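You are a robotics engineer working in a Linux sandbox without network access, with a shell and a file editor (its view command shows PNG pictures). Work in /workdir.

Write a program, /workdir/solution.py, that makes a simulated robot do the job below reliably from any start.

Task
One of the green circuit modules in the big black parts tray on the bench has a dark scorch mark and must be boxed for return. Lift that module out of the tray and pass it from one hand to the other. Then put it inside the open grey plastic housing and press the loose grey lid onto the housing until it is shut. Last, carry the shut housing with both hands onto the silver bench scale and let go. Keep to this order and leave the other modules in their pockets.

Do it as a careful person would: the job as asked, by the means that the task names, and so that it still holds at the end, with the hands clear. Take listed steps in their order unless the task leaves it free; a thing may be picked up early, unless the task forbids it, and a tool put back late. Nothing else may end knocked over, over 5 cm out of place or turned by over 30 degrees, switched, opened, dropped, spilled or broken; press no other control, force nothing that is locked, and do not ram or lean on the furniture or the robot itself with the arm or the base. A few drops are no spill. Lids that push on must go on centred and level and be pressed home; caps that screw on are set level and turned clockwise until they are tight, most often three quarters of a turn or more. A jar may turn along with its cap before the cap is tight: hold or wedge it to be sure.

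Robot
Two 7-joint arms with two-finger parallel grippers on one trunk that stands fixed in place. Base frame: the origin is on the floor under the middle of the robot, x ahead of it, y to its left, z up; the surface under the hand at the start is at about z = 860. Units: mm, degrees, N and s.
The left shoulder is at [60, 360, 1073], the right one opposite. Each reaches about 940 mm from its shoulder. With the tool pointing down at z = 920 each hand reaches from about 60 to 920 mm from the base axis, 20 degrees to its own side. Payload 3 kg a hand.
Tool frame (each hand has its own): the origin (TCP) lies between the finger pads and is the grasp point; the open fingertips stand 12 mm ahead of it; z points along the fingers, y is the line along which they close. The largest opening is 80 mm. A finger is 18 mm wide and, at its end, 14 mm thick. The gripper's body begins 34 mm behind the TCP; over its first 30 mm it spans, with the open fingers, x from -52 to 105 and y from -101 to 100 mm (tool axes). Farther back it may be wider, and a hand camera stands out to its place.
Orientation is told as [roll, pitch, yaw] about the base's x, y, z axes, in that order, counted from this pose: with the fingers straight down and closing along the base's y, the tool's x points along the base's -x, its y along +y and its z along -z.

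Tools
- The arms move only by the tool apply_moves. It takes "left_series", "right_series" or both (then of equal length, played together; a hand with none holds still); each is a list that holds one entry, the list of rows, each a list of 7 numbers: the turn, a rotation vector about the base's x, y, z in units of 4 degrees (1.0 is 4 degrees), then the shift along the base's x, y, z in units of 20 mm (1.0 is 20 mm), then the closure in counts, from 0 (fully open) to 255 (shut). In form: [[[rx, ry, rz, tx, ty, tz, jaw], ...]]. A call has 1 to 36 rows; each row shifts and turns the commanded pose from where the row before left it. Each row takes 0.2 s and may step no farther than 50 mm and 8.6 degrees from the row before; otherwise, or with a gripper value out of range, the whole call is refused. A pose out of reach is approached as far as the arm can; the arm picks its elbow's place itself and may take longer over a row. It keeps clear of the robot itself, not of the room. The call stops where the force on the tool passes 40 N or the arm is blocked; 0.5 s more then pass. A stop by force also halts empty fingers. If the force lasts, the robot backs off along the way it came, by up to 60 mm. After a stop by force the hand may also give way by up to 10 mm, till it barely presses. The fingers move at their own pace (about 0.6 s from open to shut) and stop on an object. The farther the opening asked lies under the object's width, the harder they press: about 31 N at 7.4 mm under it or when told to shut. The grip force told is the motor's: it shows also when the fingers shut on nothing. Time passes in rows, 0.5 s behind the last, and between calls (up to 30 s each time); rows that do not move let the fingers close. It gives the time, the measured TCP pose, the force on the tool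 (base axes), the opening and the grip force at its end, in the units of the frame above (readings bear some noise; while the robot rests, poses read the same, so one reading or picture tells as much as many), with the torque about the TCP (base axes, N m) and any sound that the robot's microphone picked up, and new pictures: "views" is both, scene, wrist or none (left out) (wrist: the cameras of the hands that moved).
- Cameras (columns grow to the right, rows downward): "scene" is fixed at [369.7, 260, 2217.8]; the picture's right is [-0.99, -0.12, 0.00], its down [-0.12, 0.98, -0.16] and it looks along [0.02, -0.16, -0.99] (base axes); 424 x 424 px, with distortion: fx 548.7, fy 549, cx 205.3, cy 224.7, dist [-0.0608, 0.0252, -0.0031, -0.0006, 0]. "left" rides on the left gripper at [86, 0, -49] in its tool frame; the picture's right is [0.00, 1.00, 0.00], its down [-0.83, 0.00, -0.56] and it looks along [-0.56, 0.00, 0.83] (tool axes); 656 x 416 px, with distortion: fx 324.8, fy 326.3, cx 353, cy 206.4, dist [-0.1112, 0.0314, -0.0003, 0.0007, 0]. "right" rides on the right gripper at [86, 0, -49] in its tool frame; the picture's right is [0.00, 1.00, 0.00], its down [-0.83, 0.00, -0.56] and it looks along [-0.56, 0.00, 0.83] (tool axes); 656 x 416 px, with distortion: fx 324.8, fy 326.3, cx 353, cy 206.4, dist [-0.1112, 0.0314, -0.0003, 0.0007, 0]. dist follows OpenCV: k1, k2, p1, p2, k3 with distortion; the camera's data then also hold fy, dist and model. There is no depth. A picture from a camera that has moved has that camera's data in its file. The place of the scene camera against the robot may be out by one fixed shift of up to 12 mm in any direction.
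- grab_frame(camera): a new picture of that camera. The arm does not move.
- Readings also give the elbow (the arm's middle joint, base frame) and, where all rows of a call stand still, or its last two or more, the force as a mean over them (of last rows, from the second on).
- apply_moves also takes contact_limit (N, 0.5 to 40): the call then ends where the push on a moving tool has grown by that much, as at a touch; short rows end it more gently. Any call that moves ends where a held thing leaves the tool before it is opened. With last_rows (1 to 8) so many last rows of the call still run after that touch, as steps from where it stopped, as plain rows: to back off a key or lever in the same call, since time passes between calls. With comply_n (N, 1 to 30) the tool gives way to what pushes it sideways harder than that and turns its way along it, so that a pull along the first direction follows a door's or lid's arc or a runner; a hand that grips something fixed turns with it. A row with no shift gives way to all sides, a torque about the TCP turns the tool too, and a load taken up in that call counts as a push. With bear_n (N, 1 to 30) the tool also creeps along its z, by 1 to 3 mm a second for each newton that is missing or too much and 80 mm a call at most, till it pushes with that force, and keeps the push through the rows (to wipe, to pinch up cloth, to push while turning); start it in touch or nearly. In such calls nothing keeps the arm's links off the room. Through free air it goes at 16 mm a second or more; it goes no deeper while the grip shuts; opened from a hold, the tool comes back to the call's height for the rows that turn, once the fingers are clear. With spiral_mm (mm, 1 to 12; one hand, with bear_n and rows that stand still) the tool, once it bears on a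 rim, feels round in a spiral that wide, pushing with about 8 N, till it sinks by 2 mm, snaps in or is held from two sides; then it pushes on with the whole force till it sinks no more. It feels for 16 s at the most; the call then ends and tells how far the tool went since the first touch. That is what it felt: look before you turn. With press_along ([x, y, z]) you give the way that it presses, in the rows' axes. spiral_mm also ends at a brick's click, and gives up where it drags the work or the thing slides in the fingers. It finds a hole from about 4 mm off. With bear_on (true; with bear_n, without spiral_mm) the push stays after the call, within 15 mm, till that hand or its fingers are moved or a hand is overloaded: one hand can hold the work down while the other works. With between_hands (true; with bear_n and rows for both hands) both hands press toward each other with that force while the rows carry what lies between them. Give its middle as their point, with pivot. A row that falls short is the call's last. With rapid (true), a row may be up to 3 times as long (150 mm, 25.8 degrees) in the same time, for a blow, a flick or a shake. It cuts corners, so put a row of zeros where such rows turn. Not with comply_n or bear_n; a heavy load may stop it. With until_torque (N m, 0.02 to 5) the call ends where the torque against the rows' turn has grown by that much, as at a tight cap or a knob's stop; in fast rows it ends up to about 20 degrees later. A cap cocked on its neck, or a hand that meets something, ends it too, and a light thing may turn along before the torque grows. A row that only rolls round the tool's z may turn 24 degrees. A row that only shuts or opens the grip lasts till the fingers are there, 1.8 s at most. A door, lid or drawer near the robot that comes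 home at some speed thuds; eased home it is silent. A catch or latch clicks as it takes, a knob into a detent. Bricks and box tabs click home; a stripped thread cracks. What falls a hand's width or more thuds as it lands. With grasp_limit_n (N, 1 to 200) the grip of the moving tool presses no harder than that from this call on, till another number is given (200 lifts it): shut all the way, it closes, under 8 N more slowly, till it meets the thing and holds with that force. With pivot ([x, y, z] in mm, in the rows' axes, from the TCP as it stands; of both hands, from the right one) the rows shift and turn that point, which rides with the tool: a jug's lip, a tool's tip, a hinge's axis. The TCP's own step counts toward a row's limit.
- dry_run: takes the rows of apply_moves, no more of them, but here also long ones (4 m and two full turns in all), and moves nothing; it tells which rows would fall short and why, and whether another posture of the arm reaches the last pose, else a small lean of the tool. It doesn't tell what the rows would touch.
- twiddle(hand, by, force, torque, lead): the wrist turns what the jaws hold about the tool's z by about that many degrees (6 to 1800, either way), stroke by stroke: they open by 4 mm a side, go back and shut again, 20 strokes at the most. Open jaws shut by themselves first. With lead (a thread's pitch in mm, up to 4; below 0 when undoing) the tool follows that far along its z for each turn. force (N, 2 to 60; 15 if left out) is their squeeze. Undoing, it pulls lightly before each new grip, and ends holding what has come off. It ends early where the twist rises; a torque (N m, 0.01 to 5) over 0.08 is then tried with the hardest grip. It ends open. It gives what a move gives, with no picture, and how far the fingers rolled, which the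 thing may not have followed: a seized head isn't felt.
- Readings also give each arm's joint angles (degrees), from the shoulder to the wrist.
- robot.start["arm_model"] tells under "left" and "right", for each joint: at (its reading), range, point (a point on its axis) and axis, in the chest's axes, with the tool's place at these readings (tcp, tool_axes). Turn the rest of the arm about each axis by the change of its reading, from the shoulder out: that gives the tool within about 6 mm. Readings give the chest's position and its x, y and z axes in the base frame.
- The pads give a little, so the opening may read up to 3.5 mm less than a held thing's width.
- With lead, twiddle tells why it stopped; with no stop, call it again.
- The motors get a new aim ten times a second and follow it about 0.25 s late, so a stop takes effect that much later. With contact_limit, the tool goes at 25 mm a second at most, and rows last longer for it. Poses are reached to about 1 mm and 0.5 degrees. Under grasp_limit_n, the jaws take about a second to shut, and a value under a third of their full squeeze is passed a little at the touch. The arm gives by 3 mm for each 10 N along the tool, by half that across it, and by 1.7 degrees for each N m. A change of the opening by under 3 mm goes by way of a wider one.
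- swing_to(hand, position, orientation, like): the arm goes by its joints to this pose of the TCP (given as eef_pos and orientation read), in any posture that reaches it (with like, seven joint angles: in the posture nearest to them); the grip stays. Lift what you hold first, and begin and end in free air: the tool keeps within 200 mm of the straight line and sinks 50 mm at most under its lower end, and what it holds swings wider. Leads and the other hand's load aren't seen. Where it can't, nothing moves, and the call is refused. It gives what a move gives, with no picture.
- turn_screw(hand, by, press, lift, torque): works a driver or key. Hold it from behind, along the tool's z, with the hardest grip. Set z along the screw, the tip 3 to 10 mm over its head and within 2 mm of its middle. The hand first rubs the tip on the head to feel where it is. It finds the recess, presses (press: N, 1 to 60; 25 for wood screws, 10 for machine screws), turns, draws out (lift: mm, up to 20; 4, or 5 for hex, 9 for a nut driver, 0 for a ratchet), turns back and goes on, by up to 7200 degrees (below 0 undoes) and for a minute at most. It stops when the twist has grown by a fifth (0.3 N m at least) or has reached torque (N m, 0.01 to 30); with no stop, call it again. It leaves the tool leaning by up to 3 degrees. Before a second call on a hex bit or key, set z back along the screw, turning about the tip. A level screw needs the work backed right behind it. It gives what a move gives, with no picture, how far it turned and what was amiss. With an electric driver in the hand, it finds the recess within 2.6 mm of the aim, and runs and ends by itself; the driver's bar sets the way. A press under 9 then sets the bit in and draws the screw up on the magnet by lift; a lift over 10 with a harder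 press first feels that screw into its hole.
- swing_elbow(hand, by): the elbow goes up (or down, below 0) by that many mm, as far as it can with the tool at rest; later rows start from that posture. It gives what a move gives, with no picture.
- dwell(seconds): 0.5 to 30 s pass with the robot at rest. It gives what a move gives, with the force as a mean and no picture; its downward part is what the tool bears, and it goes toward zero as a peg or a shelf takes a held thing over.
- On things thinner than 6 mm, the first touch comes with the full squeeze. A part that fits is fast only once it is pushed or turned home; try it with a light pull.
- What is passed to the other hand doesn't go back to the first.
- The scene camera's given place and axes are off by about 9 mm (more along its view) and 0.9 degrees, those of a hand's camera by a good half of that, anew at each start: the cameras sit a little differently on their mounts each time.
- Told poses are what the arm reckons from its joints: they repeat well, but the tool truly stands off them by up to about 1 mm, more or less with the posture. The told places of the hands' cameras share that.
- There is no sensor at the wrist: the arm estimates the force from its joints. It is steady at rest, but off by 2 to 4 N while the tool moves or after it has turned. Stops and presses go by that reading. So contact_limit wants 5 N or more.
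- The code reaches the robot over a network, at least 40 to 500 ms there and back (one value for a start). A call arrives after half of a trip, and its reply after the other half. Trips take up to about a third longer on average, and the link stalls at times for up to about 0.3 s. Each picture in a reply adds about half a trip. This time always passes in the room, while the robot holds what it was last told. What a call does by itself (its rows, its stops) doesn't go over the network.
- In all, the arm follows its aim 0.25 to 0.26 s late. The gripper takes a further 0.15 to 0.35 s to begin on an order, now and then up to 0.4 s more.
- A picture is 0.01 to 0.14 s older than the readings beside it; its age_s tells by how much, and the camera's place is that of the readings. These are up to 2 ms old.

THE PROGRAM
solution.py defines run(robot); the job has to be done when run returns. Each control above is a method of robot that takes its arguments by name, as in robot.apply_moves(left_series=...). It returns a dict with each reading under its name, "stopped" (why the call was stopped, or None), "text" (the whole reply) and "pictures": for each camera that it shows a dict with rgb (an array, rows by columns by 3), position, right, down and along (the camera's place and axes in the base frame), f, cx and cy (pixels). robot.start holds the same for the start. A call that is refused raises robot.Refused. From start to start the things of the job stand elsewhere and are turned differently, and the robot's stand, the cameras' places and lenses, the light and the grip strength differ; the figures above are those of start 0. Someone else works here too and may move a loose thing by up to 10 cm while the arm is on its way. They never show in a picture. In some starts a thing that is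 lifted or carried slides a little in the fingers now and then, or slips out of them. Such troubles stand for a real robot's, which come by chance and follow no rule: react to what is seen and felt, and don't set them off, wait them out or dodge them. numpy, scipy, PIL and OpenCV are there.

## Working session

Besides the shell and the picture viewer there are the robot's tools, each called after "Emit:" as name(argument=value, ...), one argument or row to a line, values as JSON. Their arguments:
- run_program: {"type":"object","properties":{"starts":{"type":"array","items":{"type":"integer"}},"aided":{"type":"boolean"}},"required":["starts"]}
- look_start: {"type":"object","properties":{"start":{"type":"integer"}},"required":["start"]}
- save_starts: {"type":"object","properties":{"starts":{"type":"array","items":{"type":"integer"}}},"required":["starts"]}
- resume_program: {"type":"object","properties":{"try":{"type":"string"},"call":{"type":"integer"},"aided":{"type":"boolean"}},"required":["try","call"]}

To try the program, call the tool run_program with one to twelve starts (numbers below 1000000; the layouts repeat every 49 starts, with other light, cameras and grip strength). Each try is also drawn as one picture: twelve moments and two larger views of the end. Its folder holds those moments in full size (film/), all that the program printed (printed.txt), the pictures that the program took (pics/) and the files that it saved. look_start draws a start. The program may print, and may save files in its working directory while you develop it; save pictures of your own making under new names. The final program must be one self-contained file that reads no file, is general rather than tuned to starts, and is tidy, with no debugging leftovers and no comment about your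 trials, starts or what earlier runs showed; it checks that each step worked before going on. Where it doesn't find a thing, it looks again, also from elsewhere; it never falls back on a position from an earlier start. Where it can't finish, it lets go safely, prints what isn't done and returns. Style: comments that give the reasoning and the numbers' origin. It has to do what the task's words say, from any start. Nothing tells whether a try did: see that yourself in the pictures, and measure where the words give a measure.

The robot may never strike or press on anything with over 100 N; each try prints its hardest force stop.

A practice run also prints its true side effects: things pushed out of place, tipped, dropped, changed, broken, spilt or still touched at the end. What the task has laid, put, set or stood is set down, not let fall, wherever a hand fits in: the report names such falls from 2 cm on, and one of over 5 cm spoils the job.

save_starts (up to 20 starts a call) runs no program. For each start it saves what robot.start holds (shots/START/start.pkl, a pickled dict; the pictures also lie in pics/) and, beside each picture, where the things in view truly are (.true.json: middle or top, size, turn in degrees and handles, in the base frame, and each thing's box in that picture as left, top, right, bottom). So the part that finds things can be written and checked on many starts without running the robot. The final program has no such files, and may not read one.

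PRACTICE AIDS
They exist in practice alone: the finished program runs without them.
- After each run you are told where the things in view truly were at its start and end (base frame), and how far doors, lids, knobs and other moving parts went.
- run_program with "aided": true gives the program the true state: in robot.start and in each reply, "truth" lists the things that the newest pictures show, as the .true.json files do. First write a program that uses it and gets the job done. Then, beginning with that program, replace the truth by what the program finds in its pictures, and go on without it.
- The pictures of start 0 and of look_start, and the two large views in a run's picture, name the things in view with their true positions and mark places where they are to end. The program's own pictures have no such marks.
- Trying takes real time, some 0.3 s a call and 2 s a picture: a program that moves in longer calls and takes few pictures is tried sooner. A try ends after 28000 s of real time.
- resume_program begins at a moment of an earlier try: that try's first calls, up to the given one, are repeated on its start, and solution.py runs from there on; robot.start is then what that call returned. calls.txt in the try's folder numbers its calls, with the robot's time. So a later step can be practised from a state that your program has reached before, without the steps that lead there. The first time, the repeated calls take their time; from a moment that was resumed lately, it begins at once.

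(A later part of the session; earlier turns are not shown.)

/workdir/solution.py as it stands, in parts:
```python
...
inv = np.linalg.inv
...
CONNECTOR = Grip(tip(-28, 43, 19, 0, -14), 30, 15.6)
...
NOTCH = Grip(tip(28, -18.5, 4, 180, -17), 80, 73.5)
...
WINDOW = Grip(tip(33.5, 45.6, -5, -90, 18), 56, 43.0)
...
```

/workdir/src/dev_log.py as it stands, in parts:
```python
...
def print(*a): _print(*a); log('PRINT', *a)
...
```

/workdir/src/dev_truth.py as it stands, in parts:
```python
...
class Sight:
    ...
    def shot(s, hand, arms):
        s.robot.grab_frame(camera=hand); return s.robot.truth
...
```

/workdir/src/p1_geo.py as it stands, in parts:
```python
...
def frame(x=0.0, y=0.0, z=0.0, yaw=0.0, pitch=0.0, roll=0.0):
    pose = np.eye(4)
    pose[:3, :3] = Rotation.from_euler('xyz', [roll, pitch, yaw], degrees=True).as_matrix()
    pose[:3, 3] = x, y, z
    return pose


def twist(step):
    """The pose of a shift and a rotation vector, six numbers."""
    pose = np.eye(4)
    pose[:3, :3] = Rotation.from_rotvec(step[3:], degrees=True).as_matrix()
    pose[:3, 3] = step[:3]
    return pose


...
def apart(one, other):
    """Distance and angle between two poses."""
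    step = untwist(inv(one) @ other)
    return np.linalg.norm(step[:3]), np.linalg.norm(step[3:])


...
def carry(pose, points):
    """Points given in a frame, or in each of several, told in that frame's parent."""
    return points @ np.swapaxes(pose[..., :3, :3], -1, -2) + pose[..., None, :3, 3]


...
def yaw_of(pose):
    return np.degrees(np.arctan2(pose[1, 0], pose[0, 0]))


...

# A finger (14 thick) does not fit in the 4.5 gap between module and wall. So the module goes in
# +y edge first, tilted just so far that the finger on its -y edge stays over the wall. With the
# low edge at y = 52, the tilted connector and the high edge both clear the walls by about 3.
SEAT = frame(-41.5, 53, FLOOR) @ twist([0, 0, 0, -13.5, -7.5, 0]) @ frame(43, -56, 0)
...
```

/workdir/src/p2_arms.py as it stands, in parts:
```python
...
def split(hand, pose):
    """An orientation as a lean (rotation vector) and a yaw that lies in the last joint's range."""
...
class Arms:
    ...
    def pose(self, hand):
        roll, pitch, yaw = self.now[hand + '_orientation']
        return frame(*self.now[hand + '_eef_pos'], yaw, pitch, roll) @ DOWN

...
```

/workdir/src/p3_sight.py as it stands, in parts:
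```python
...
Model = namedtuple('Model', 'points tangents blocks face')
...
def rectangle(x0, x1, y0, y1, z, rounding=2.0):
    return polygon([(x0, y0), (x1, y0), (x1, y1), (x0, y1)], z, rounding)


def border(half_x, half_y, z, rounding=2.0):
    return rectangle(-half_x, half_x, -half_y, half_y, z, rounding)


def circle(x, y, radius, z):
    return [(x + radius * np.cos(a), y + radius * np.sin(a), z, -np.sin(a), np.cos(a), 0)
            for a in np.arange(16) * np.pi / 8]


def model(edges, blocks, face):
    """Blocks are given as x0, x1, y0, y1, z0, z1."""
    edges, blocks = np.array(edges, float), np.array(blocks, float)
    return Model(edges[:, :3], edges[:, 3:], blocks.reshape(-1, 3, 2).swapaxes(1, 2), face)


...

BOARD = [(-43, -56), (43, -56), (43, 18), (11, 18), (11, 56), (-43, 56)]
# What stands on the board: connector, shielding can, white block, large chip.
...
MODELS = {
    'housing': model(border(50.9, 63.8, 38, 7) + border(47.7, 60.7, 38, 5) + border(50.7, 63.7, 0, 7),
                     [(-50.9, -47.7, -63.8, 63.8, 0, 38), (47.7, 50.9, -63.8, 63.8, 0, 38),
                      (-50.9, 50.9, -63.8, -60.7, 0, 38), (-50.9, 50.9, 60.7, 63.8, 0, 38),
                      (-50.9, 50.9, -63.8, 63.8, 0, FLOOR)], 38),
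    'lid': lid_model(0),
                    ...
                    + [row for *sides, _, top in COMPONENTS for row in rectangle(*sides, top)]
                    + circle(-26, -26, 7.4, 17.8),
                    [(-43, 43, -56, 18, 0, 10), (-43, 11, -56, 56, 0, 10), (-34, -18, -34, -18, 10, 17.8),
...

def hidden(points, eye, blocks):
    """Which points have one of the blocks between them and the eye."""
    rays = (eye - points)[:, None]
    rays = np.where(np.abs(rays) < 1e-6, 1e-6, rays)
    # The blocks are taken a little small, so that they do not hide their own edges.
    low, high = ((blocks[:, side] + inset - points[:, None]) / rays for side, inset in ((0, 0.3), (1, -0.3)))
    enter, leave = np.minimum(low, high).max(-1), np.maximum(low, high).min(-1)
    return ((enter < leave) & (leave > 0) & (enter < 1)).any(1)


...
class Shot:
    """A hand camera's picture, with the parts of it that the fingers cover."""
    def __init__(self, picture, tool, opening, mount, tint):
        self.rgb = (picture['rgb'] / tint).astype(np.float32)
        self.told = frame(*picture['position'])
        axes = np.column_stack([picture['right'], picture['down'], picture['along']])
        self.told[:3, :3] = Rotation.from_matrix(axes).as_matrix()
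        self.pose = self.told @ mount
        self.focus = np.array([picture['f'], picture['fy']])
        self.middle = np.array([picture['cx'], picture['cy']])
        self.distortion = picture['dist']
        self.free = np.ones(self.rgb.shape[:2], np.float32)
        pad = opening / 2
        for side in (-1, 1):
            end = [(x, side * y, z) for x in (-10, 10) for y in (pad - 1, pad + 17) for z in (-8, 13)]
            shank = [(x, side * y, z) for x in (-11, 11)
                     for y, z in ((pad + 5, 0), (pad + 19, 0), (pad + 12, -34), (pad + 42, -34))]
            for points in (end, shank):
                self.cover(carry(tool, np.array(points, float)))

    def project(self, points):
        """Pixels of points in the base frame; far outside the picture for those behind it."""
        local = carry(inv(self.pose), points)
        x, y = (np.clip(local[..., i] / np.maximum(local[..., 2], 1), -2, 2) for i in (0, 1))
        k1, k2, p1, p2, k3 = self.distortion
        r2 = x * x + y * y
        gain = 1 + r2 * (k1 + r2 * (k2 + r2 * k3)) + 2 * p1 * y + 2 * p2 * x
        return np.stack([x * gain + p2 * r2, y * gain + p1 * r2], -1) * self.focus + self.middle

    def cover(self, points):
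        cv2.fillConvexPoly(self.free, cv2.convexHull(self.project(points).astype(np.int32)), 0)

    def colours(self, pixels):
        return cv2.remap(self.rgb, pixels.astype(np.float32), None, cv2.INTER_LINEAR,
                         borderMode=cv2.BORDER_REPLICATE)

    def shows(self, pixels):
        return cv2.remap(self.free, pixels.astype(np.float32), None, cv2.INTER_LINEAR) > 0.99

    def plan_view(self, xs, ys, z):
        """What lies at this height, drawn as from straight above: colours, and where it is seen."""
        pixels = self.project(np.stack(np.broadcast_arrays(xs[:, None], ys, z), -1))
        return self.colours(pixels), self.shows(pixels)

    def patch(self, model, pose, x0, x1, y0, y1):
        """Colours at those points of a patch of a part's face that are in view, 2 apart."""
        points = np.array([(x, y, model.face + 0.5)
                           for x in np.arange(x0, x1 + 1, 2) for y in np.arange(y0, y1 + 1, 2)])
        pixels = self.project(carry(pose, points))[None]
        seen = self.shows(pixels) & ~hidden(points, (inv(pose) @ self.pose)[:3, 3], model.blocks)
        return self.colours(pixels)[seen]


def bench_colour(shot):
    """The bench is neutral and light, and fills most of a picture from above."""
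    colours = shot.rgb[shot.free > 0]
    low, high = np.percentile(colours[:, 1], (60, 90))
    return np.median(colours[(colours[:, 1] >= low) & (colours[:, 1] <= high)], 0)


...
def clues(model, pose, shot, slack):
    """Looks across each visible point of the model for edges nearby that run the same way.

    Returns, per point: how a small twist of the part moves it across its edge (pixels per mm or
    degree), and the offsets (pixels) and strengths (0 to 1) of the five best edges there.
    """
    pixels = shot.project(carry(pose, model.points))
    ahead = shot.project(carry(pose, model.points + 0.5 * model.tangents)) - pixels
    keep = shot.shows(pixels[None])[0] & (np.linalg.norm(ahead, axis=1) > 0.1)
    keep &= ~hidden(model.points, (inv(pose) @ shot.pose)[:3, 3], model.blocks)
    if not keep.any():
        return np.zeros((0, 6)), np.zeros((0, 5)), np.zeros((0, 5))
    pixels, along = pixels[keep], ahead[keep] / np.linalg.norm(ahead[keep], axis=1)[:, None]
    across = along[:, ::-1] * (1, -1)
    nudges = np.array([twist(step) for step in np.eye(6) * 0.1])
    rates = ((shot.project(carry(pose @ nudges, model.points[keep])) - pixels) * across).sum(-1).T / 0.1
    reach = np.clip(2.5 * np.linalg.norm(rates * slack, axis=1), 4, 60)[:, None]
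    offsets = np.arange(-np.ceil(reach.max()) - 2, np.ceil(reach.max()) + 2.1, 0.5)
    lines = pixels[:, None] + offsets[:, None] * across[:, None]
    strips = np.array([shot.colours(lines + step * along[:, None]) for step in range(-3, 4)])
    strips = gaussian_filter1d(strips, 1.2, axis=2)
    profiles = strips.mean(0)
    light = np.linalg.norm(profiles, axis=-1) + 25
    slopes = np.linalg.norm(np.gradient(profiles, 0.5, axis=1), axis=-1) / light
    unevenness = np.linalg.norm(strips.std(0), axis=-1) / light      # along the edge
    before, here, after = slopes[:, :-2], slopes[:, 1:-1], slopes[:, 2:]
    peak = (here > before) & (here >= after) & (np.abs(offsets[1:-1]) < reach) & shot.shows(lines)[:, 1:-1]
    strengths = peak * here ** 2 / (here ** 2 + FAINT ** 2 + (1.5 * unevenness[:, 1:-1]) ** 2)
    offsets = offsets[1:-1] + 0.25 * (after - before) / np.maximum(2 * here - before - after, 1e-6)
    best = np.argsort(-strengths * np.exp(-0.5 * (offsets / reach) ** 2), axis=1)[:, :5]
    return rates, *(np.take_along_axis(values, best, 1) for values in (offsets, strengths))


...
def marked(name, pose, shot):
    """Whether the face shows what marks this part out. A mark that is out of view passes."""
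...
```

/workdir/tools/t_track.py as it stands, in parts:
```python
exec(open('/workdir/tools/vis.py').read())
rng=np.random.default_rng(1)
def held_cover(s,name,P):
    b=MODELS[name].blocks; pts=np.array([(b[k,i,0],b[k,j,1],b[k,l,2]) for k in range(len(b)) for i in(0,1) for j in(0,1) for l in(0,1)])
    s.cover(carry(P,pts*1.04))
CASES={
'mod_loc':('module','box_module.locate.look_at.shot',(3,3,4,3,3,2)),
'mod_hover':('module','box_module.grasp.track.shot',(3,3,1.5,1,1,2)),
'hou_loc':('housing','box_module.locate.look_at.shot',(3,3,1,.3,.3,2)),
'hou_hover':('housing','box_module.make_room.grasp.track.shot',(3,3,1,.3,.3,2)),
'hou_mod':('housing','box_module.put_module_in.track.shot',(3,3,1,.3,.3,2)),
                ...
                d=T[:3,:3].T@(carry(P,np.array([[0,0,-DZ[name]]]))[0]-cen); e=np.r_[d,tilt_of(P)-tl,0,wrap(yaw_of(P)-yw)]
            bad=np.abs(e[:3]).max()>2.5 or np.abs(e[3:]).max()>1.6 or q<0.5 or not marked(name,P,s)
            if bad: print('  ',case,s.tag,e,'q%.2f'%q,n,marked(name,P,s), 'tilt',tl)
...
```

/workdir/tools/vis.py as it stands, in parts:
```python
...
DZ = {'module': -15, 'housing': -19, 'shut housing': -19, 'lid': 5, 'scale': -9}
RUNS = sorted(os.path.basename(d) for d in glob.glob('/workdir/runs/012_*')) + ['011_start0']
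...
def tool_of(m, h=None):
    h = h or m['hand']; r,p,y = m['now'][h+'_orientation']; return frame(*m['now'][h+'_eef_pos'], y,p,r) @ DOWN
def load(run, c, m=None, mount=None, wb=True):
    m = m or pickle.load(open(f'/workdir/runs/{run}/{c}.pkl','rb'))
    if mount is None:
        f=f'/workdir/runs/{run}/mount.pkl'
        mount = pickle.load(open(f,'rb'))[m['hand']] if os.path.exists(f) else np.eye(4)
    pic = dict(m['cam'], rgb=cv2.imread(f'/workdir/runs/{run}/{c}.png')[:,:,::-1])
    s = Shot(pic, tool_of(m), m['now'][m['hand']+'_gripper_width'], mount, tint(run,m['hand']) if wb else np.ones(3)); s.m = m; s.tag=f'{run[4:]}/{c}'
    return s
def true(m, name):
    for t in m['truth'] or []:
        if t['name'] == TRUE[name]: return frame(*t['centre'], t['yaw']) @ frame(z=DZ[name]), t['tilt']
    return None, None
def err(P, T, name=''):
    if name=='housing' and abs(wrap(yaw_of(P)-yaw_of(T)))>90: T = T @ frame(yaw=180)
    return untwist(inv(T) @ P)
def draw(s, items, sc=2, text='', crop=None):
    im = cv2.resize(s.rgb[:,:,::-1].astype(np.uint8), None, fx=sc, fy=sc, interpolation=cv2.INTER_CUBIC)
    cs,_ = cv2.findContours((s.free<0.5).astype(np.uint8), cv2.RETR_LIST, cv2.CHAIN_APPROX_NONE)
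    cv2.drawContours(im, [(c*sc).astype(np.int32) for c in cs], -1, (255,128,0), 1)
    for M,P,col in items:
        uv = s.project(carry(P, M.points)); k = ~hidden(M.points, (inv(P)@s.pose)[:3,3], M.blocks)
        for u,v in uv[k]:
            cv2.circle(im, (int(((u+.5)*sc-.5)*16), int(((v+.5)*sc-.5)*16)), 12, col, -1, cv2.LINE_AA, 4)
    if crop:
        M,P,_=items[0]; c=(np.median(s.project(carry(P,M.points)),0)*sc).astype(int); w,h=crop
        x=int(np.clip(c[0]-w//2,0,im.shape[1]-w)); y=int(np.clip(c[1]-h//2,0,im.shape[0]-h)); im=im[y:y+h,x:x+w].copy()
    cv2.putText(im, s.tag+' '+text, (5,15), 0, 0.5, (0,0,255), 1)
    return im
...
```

View /workdir/view/lid_held.png

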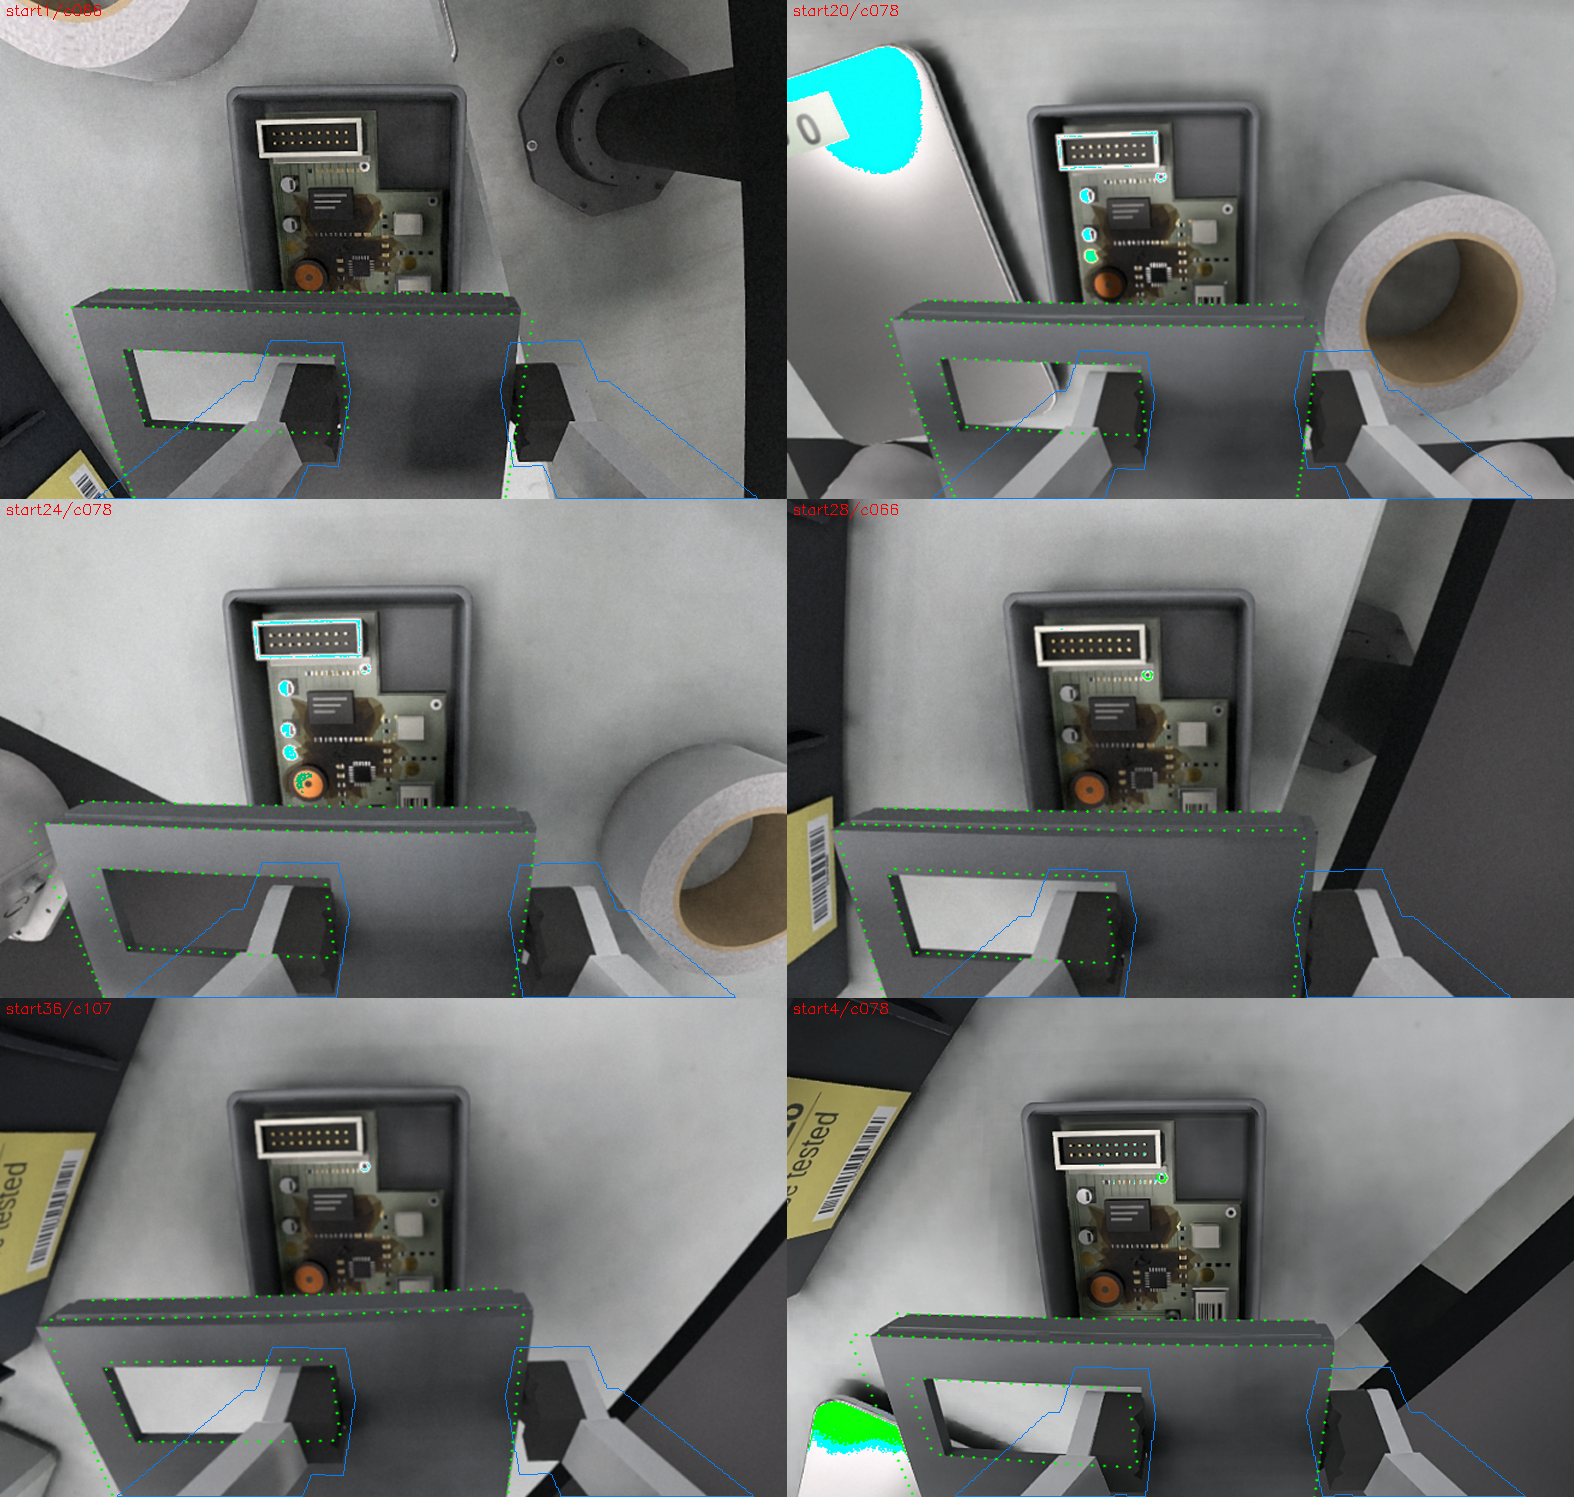

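View /workdir/view/mod_right.png

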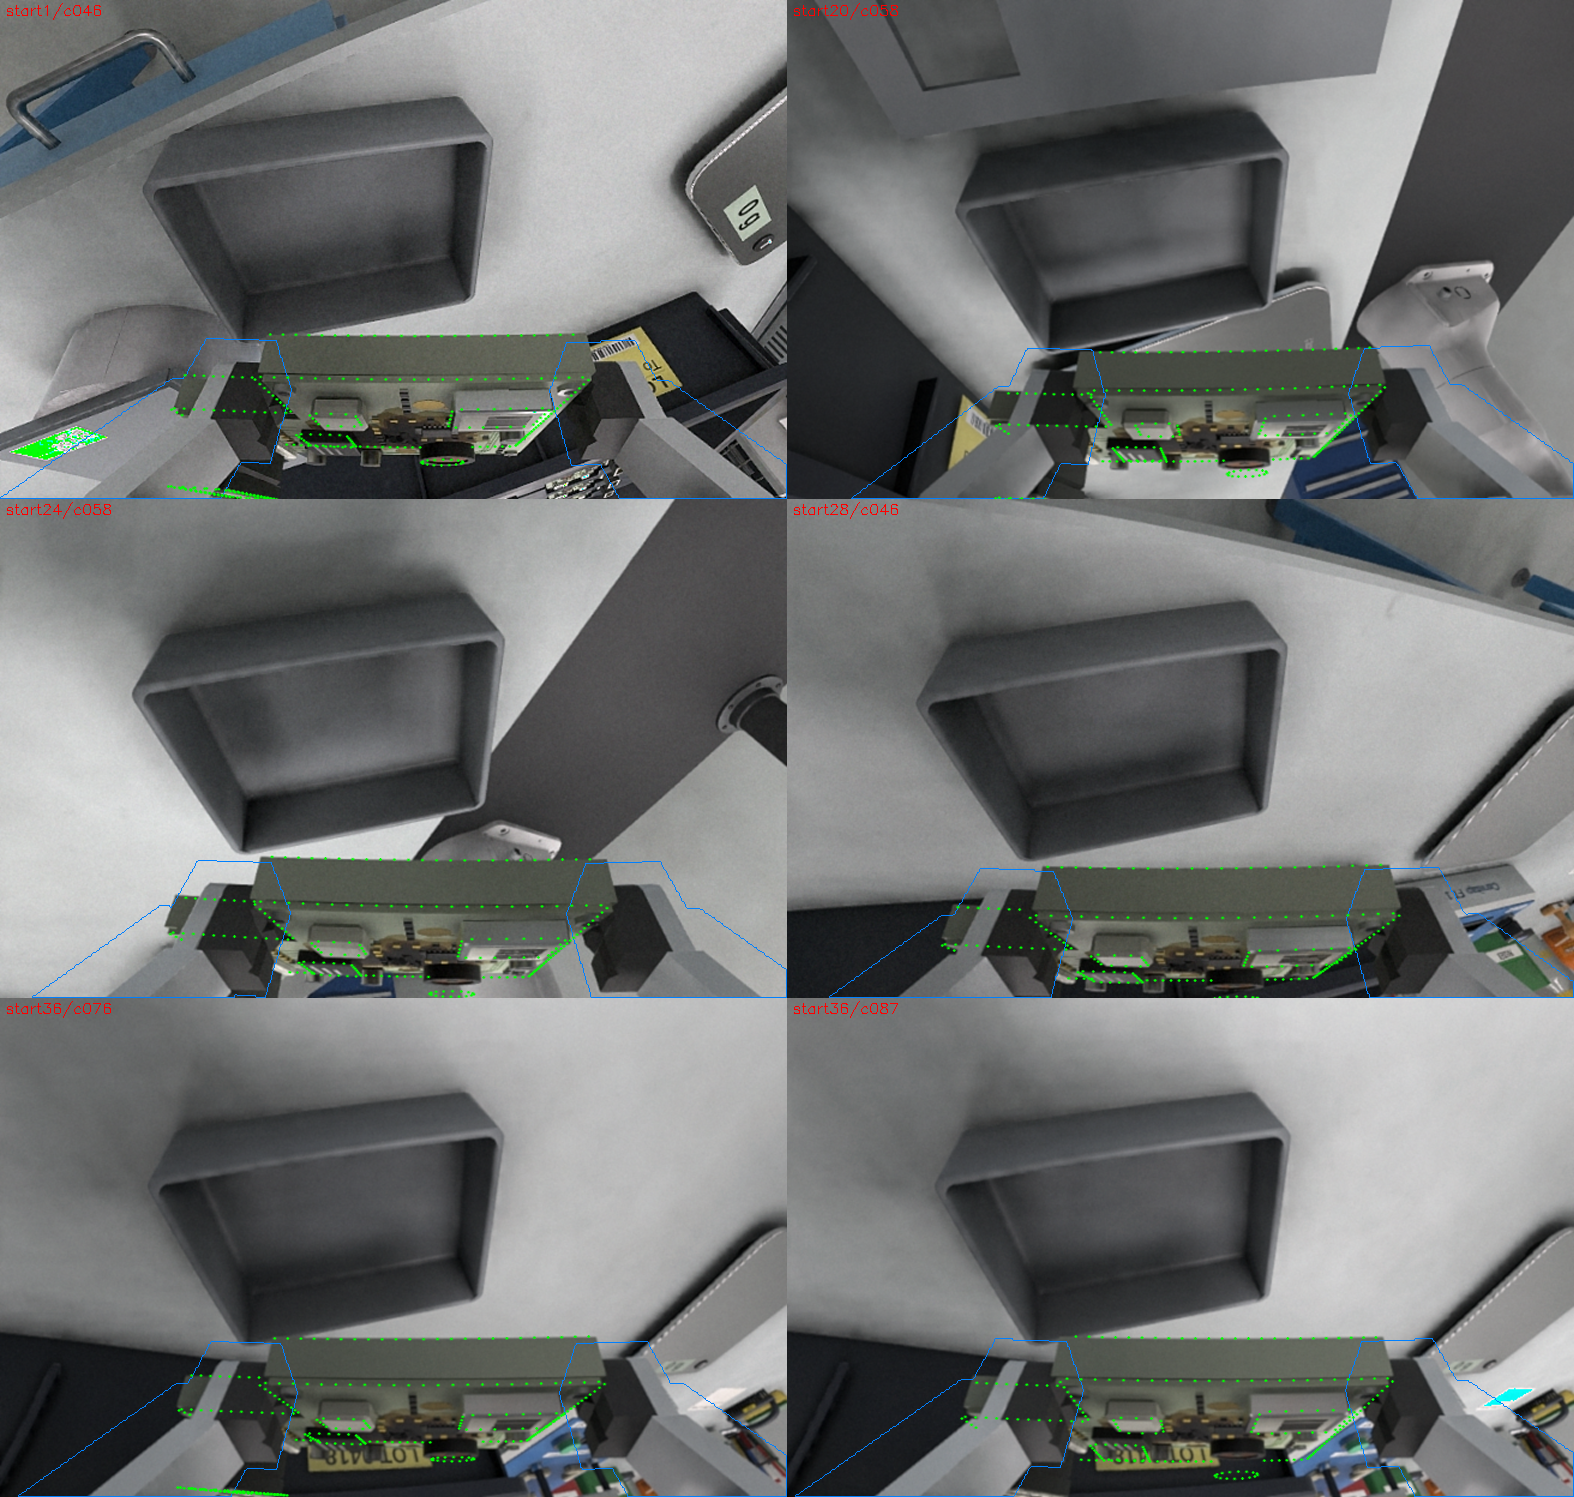

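```bash
cd /workdir; rm -f view/a.png; python3 - <<'E'
import cv2,numpy as np
def crop(f,x,y,w,h,sc,g=0.6):
    im=cv2.imread(f)[y:y+h,x:x+w].astype(np.float32); im=(im-20)*255/(np.percentile(im,80)*1.25-20)
    return cv2.resize(np.clip(im,0,255).astype(np.uint8),None,fx=sc,fy=sc,interpolation=cv2.INTER_CUBIC)
a=crop('runs/012_start4/c078.png',55,255,130,100,5.5); b=crop('runs/012_start4/c078.png',350,255,130,100,5.5)
c=crop('runs/012_start4/c103.png',280,70,130,100,5.5); d=crop('runs/012_start4/c072.png',165,175,130,100,5.5)
cv2.imwrite('view/a.png',np.vstack([np.hstack([a,b]),np.hstack([c,d])]))
E
```

```text
(no output)
```

View /workdir/view/a.png

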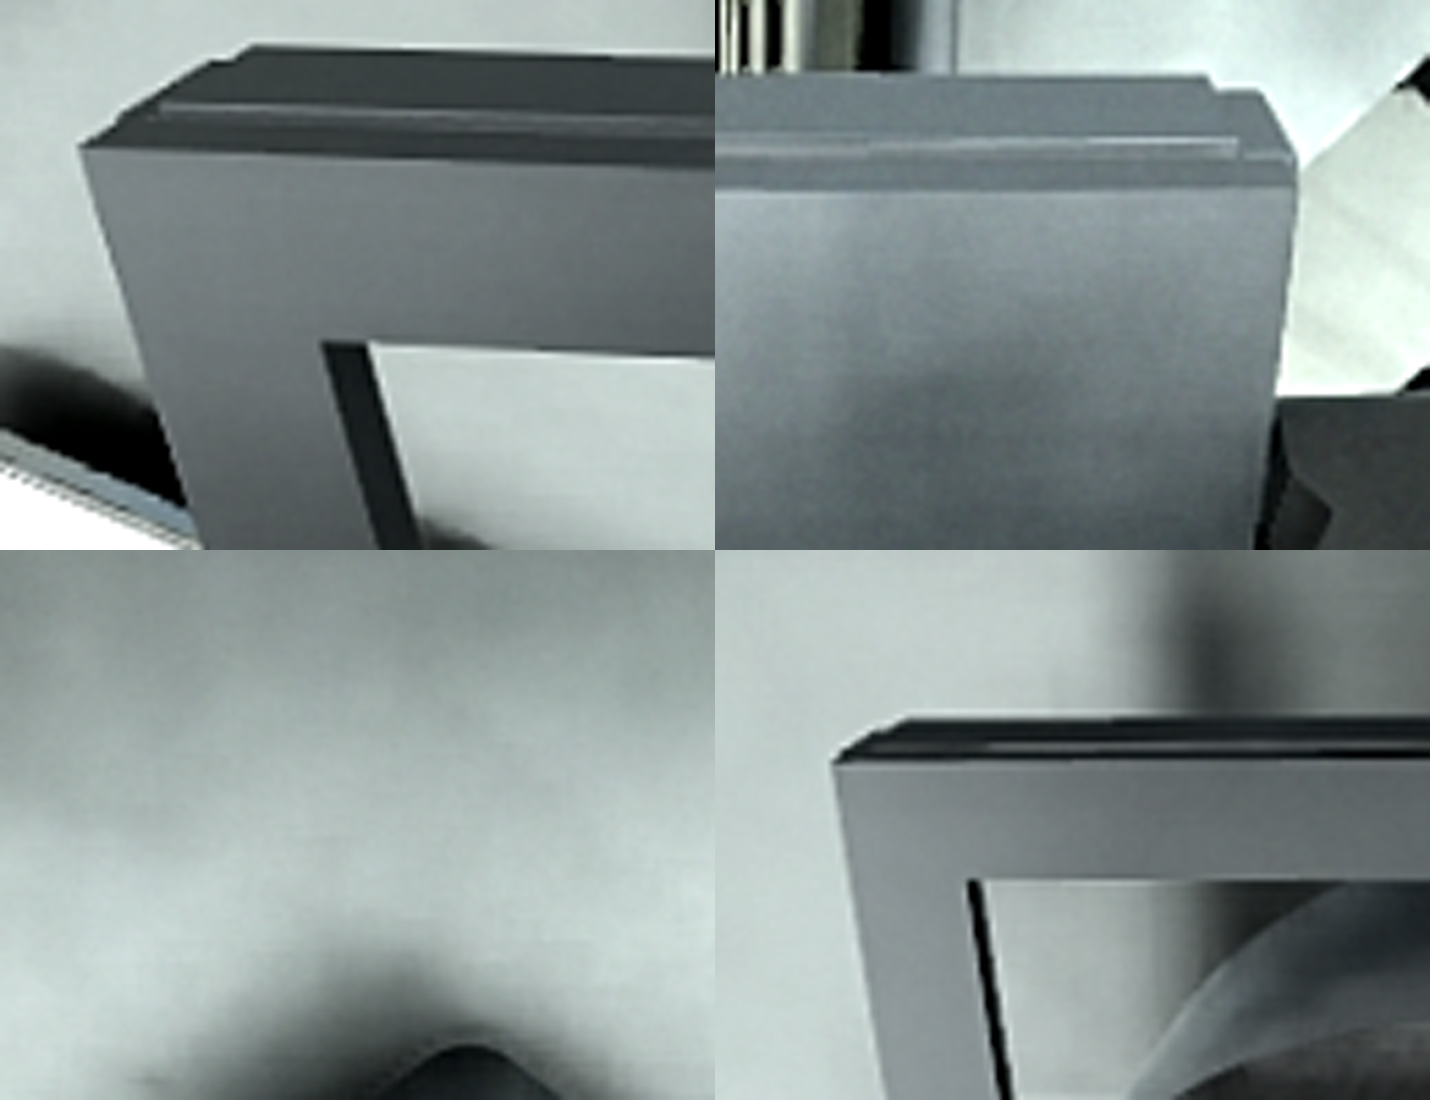

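```bash
cd /workdir; python3 - <<'E'
s=open('src/p3_sight.py').read()
def rep(a,b,cnt=1):
    global s
    assert s.count(a)>=1, a
    s=s.replace(a,b)
a=s.index("def model(edges"); b=s.index("BOARD = [")
s=s[:a]+'''def posts(corners, *heights):
    return [(x, y, z, 0, 0, 1) for x, y in corners for z in heights]


def solid(*blocks):
    """Blocks given as x0, x1, y0, y1, z0, z1."""
    return np.array(blocks, float).reshape(-1, 3, 2).swapaxes(1, 2)


def model(edges, blocks, face):
    edges = np.array(edges, float)
    return Model(edges[:, :3], edges[:, 3:], solid(*blocks), face)


def lid_model(top, edges=(), blocks=()):
    """Plate (3 thick), skirt, window and label."""
    window = (-43.2, 11, 32.3, 56.2)
    round_window = ((-54.5, 54.5, -67.5, 32.3), (-54.5, 54.5, 56.2, 67.5),
                    (-54.5, -43.2, 0, 60), (11, 54.5, 0, 60))
    return model([*border(54.5, 67.5, top), *border(55, 68, top - 10, 5), *rectangle(*window, top),
                  *rectangle(*window, top - 3), *rectangle(4, 44.4, -64.5, -46.1, top), *edges],
                 [*((*sides, top - 10, top) for sides in round_window), *blocks], top)


'''+s[b:]
rep("+ circle(-26, -26, 7.4, 17.8),","+ circle(-26, -26, 7.4, 17.8) + posts(BOARD, 1.5, 3.5, 5, 6.5, 8.5),")
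a=s.index("        self.free = np.ones"); b=s.index("    def project(")
s=s[:a]+'''        self.in_the_way = []
        self.free = np.ones(self.rgb.shape[:2], np.float32)
        for half in (tool, tool @ frame(yaw=180)):
            self.cover(half @ frame(y=opening / 2), FINGER)

'''+s[b:]
a=s.index("    def cover("); b=s.index("    def colours(")
s=s[:a]+'''    def cover(self, pose, blocks):
        """Notes something that stands in front of what is looked for."""
        self.in_the_way.append((pose, blocks))
        for block in blocks:
            corners = self.project(carry(pose, np.array(list(itertools.product(*block.T)))))
            cv2.fillConvexPoly(self.free, cv2.convexHull(corners.astype(np.int32)), 0)

    def sees(self, points, pose, blocks):
        """Which of a part's points are in the picture, and not behind itself or anything else."""
        pixels = self.project(carry(pose, points))
        seen = ((pixels > 3) & (pixels < np.array(self.free.shape[::-1]) - 4)).all(1)
        for place, solid_ in [(pose, blocks), *self.in_the_way]:
            seen &= ~hidden(carry(inv(place) @ pose, points), (inv(place) @ self.pose)[:3, 3], solid_)
        return seen

'''+s[b:]
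a=s.index("    def shows("); b=s.index("def bench_colour")
s=s[:a]+'''    def plan_view(self, xs, ys, z):
        """What lies at this height, drawn as from straight above: colours, and where it is seen."""
        pixels = self.project(np.stack(np.broadcast_arrays(xs[:, None], ys, z), -1)).astype(np.float32)
        return self.colours(pixels), cv2.remap(self.free, pixels, None, cv2.INTER_LINEAR) > 0.99

    def patch(self, model, pose, x0, x1, y0, y1):
        """Colours at those points of a patch of a part's face that are in view, 2 apart."""
        points = np.array([(x, y, model.face + 0.5)
                           for x in np.arange(x0, x1 + 1, 2) for y in np.arange(y0, y1 + 1, 2)])
        return self.colours(self.project(carry(pose, points))[None])[0, self.sees(points, pose, model.blocks)]


'''+s[b:]
rep("\n\ndef hidden(","# A finger in the tool frame, counted from its pad's face: the end, and the shank that slants out.\nFINGER = solid((-9, 9, 0, 15, -6, 12), (-10, 10, 6, 25, -20, -3), (-11, 11, 12, 40, -34, -18))\n\n\ndef hidden(")
s=s.replace("10)}\n\n# A finger","10)}\n# A finger")
a=s.index("    pixels = shot.project(carry(pose, model.points))\n    ahead"); b=s.index("    profiles = strips.mean(0)")
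s=s[:a]+'''    places = carry(pose, model.points)
    pixels = shot.project(places)
    ahead = shot.project(places + 0.1 * model.tangents @ pose[:3, :3].T) - pixels
    per_mm = shot.focus[0] / np.maximum(carry(inv(shot.pose), places)[:, 2], 1)
    length = np.linalg.norm(ahead, axis=1)
    keep = shot.sees(model.points, pose, model.blocks) & (length > 0.025 * per_mm)      # not end-on
    if not keep.any():
        return np.zeros((0, 6)), np.zeros((0, 5)), np.zeros((0, 5))
    # The models are good to a few tenths of a mm, so no step needs to be finer than half a mm.
    step = np.maximum(per_mm[keep] / 2, 1)[:, None]
    pixels, along = pixels[keep], ahead[keep] / length[keep, None] * step
    across = along[:, ::-1] * (1, -1)
    nudges = np.array([twist(nudge) for nudge in np.eye(6) * 0.1])
    rates = ((shot.project(carry(pose @ nudges, model.points[keep])) - pixels) * across).sum(-1).T / 0.1 / step ** 2
    reach = np.clip(2.5 * np.linalg.norm(rates * slack, axis=1), 4, 60)[:, None]
    offsets = np.arange(-np.ceil(reach.max()) - 2, np.ceil(reach.max()) + 2.1, 0.5)
    lines = pixels[:, None] + offsets[:, None] * across[:, None]
    strips = np.array([shot.colours(lines + shift * along[:, None]) for shift in range(-3, 4)])
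    strips = gaussian_filter1d(strips, 1.2, axis=2)
'''+s[b:]
rep(" & shot.shows(lines)[:, 1:-1]","")
open('src/p3_sight.py','w').write(s)
v=open('tools/vis.py').read()
v=v.replace("k = ~hidden(M.points, (inv(P)@s.pose)[:3,3], M.blocks)","k = s.sees(M.points,P,M.blocks)").replace("s.rgb[:,:,::-1].astype(np.uint8)","np.clip(s.rgb[:,:,::-1],0,255).astype(np.uint8)")
v+='''
Shot.shows=lambda s,px: cv2.remap(s.free, px.astype(np.float32), None, cv2.INTER_LINEAR) > 0.99
'''
open('tools/vis.py','w').write(v)
t=open('tools/t_track.py').read()
a=t.index("def held_cover"); b=t.index("CASES")
t=t[:a]+"def held_cover(s,name,P): s.cover(P,MODELS[name].blocks)\n"+t[b:]
t=t.replace("or q<0.5 or not marked(name,P,s)","or q<0.4 or ('loc' in case and not marked(name,P,s))")
open('tools/t_track.py','w').write(t)
E
python3 tools/t_track.py mod_hover hou_hover hou_mod hou_lid > /tmp/o1 & python3 tools/t_track.py lid_hover mod_right lid_held; wait; cat /tmp/o1
```

```text
lid_hover 10 mean [ 0.1 -0.7  1.1  0.1 -0.1  0.3] sd [0.4 0.5 0.5 0.3 0.2 0.1] q 0.75..0.80 n 230.0
   mod_right start20/c058 [ 2.7 -0.5 -2.3 -1.4  0.  -1.9] q0.25 213 False tilt 15
   mod_right start46/c058 [ 1.3  0.2  2.  -0.4  0.  -1.7] q0.41 209 True tilt 14
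   mod_right start5/c074 [ 1.1 -0.8  0.   1.9  0.   2. ] q0.40 171 True tilt 15
   mod_right start0/c058 [ 2.8 -3.3 -5.  -2.   0.  -0.9] q0.25 218 False tilt 15
mod_right 11 mean [ 0.8 -0.9  0.5 -0.2  0.  -0.4] sd [1.2 1.  2.2 1.  0.  1.2] q 0.25..0.46 n 158.0
   lid_held start46/c078 [ 1.  -0.9  0.8  1.8  0.   0.1] q0.77 147 True tilt 0
   lid_held start0/c078 [ 1.1 -1.2  0.4  2.4  0.   0.4] q0.70 144 True tilt 0
lid_held 10 mean [-0.1 -1.2  0.5  0.9  0.   0.2] sd [1.  0.6 0.9 0.9 0.  0.6] q 0.48..0.70 n 143.0
   mod_hover start24/c041 [-0.7 -0.2  2.6  0.2  0.7  0.3] q0.47 320 True tilt 0
   mod_hover start4/c041 [ 1.2  1.7  2.6 -0.4 -0.1 -0.2] q0.51 322 True tilt 0
mod_hover 15 mean [-0.1  0.2  1.3  0.1  0.4 -0.1] sd [1.1 0.8 0.6 0.2 0.3 0.3] q 0.41..0.50 n 320.0
hou_hover 13 mean [-0.4  0.2 -0.5 -0.1  0.1 -0.1] sd [0.7 0.9 0.5 0.1 0.1 0.5] q 0.68..0.76 n 300.0
   hou_mod start20/c058 [-4.   2.6 -1.7 -0.3  0.4  0.6] q0.65 303 True tilt 0
   hou_mod start4/c058 [ 3.1 -1.2 -1.5  0.3 -0.4  0.4] q0.72 308 True tilt 0
hou_mod 11 mean [-0.2  0.5  0.4  0.  -0.1  0.3] sd [1.7 0.9 1.  0.3 0.3 0.2] q 0.60..0.69 n 290.0
hou_lid 10 mean [-0.4  0.6 -0.5  0.1 -0.   0.3] sd [1.  1.3 0.4 0.3 0.2 0.3] q 0.71..0.76 n 170.0
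```

```bash
cd /workdir; cat > tools/t_multi.py <<'E'
exec(open('/workdir/tools/t_track.py').read().split("for case in sys.argv")[0])
for arg in sys.argv[1:]:
    case,run,c=arg.split(':'); run=[r for r in RUNS if r.endswith('start'+run)][0]
    name,where,slack=CASES[case]; s=load(run,'c'+c); m=s.m; T,tl=true(m,name); tool=tool_of(m)
    G={'mod_right':NOTCH,'lid_held':WINDOW,'mod_left':CONNECTOR}.get(case)
    if G: cen=carry(T,np.array([[0,0,-DZ[name]]]))[0]; yw=yaw_of(T); T=tool@inv(G.pose)
    if case=='hou_mod': held_cover(s,'module',tool@inv(NOTCH.pose))
    if case=='hou_lid': held_cover(s,'lid',tool@inv(WINDOW.pose))
    R=[]
    for k in range(10):
        P,q,n=fit(MODELS[name],T@twist(rng.standard_normal(6)*slack*0.8*(k>0)),[s],slack); R.append((q,n,P))
    R.sort(key=lambda r:-r[0]); print(arg, 'true off', T[:3,:3].T@(cen-carry(T,np.array([[0,0,-DZ[name]]]))[0]) if G else '', tl)
    for q,n,P in R: print('   %.2f'%q,n,err(P,T,name))
E
python3 tools/t_multi.py hou_mod:20:058 hou_mod:4:058 > /tmp/o1 & python3 tools/t_multi.py mod_right:20:058 lid_held:0:078; wait; cat /tmp/o1
```

```text
mod_right:20:058 true off [-0.1  1.1 -0.3] 15
   0.48 172 [ 2.3 -0.6  2.2  0.8 -2.7  1.4]
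   0.47 173 [ 2.  -0.5  2.1  0.6 -2.7  1.2]
   0.47 171 [ 1.6 -0.4  2.   0.6 -2.6  1.1]
   0.47 181 [-0.7  0.3  2.7  0.9 -0.5  0.8]
   0.47 180 [-0.5  0.5  2.7  0.7 -0.6  1. ]
   0.47 180 [-0.7  0.4  2.6  0.6 -0.7  1.2]
   0.46 181 [-0.4  0.5  2.6  0.7 -0.7  0.9]
   0.44 187 [-0.3  1.3  3.   0.4  0.7 -0.8]
   0.41 189 [-4.2 -1.2 -0.7  0.1 -2.2  0.8]
   0.36 168 [ 0.4 -0.9  0.6  0.3 -3.4 -1.1]
lid_held:0:078 true off [ 0.   0.3 -1.3] 0
   0.74 144 [ 1.2 -1.1  0.2  1.1  0.2 -0.4]
   0.73 143 [ 1.3 -1.1  0.1  1.3  0.1 -0.3]
   0.73 144 [ 1.1 -1.1  0.1  1.2  0.3 -0.5]
   0.73 144 [ 1.3 -1.1 -0.   1.3  0.3 -0.4]
   0.73 144 [ 1.2 -1.1  0.1  1.3 -0.  -0.2]
   0.73 144 [ 1.2 -1.1 -0.2  1.5  0.1 -0.3]
   0.72 143 [ 1.2 -1.1  0.6  0.8 -0.  -0.4]
   0.72 143 [ 1.1 -1.1  0.6  0.8 -0.1 -0.3]
   0.72 145 [ 1.1 -1.2 -0.1  1.1  0.7 -0.6]
   0.71 145 [ 1.2 -1.2 -0.6  1.7  0.7 -0.6]
hou_mod:20:058 true off  0
   0.66 301 [-1.3  1.   1.   0.1 -0.4  0.3]
   0.65 301 [-1.4  1.   1.   0.1 -0.4  0.3]
   0.64 300 [-1.7  1.   0.9  0.1 -0.2  0.4]
   0.64 300 [-1.7  1.   0.9  0.1 -0.2  0.4]
   0.64 300 [-1.7  1.   0.9  0.1 -0.2  0.4]
   0.64 300 [-1.7  1.   0.8  0.2 -0.2  0.3]
   0.63 300 [-1.8  1.   0.8  0.4 -0.2  0.3]
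   0.62 300 [-1.8  1.   0.9 -0.1 -0.1  0.4]
   0.62 300 [-1.9  1.   0.8  0.  -0.1  0.4]
   0.61 299 [-2.   1.   0.8  0.  -0.   0.5]
hou_mod:4:058 true off  0
   0.72 308 [ 3.1 -1.2 -1.5  0.1 -0.4  0.3]
   0.72 308 [ 3.1 -1.3 -1.5  0.1 -0.4  0.3]
   0.72 308 [ 3.1 -1.2 -1.5  0.  -0.3  0.3]
   0.71 308 [ 1.   0.3  0.7 -0.2  0.4  0.1]
   0.71 308 [ 1.   0.3  0.7 -0.1  0.4  0.2]
   0.70 308 [ 1.1  0.3  0.7 -0.1  0.3  0.2]
   0.70 308 [ 1.1  0.3  0.7 -0.1  0.3  0.2]
   0.69 308 [ 1.1  0.3  0.7 -0.   0.3  0.2]
   0.69 308 [ 1.1  0.3  0.7 -0.1  0.2  0.1]
   0.68 308 [ 1.8  0.4  1.2 -0.  -0.6  0.2]
```

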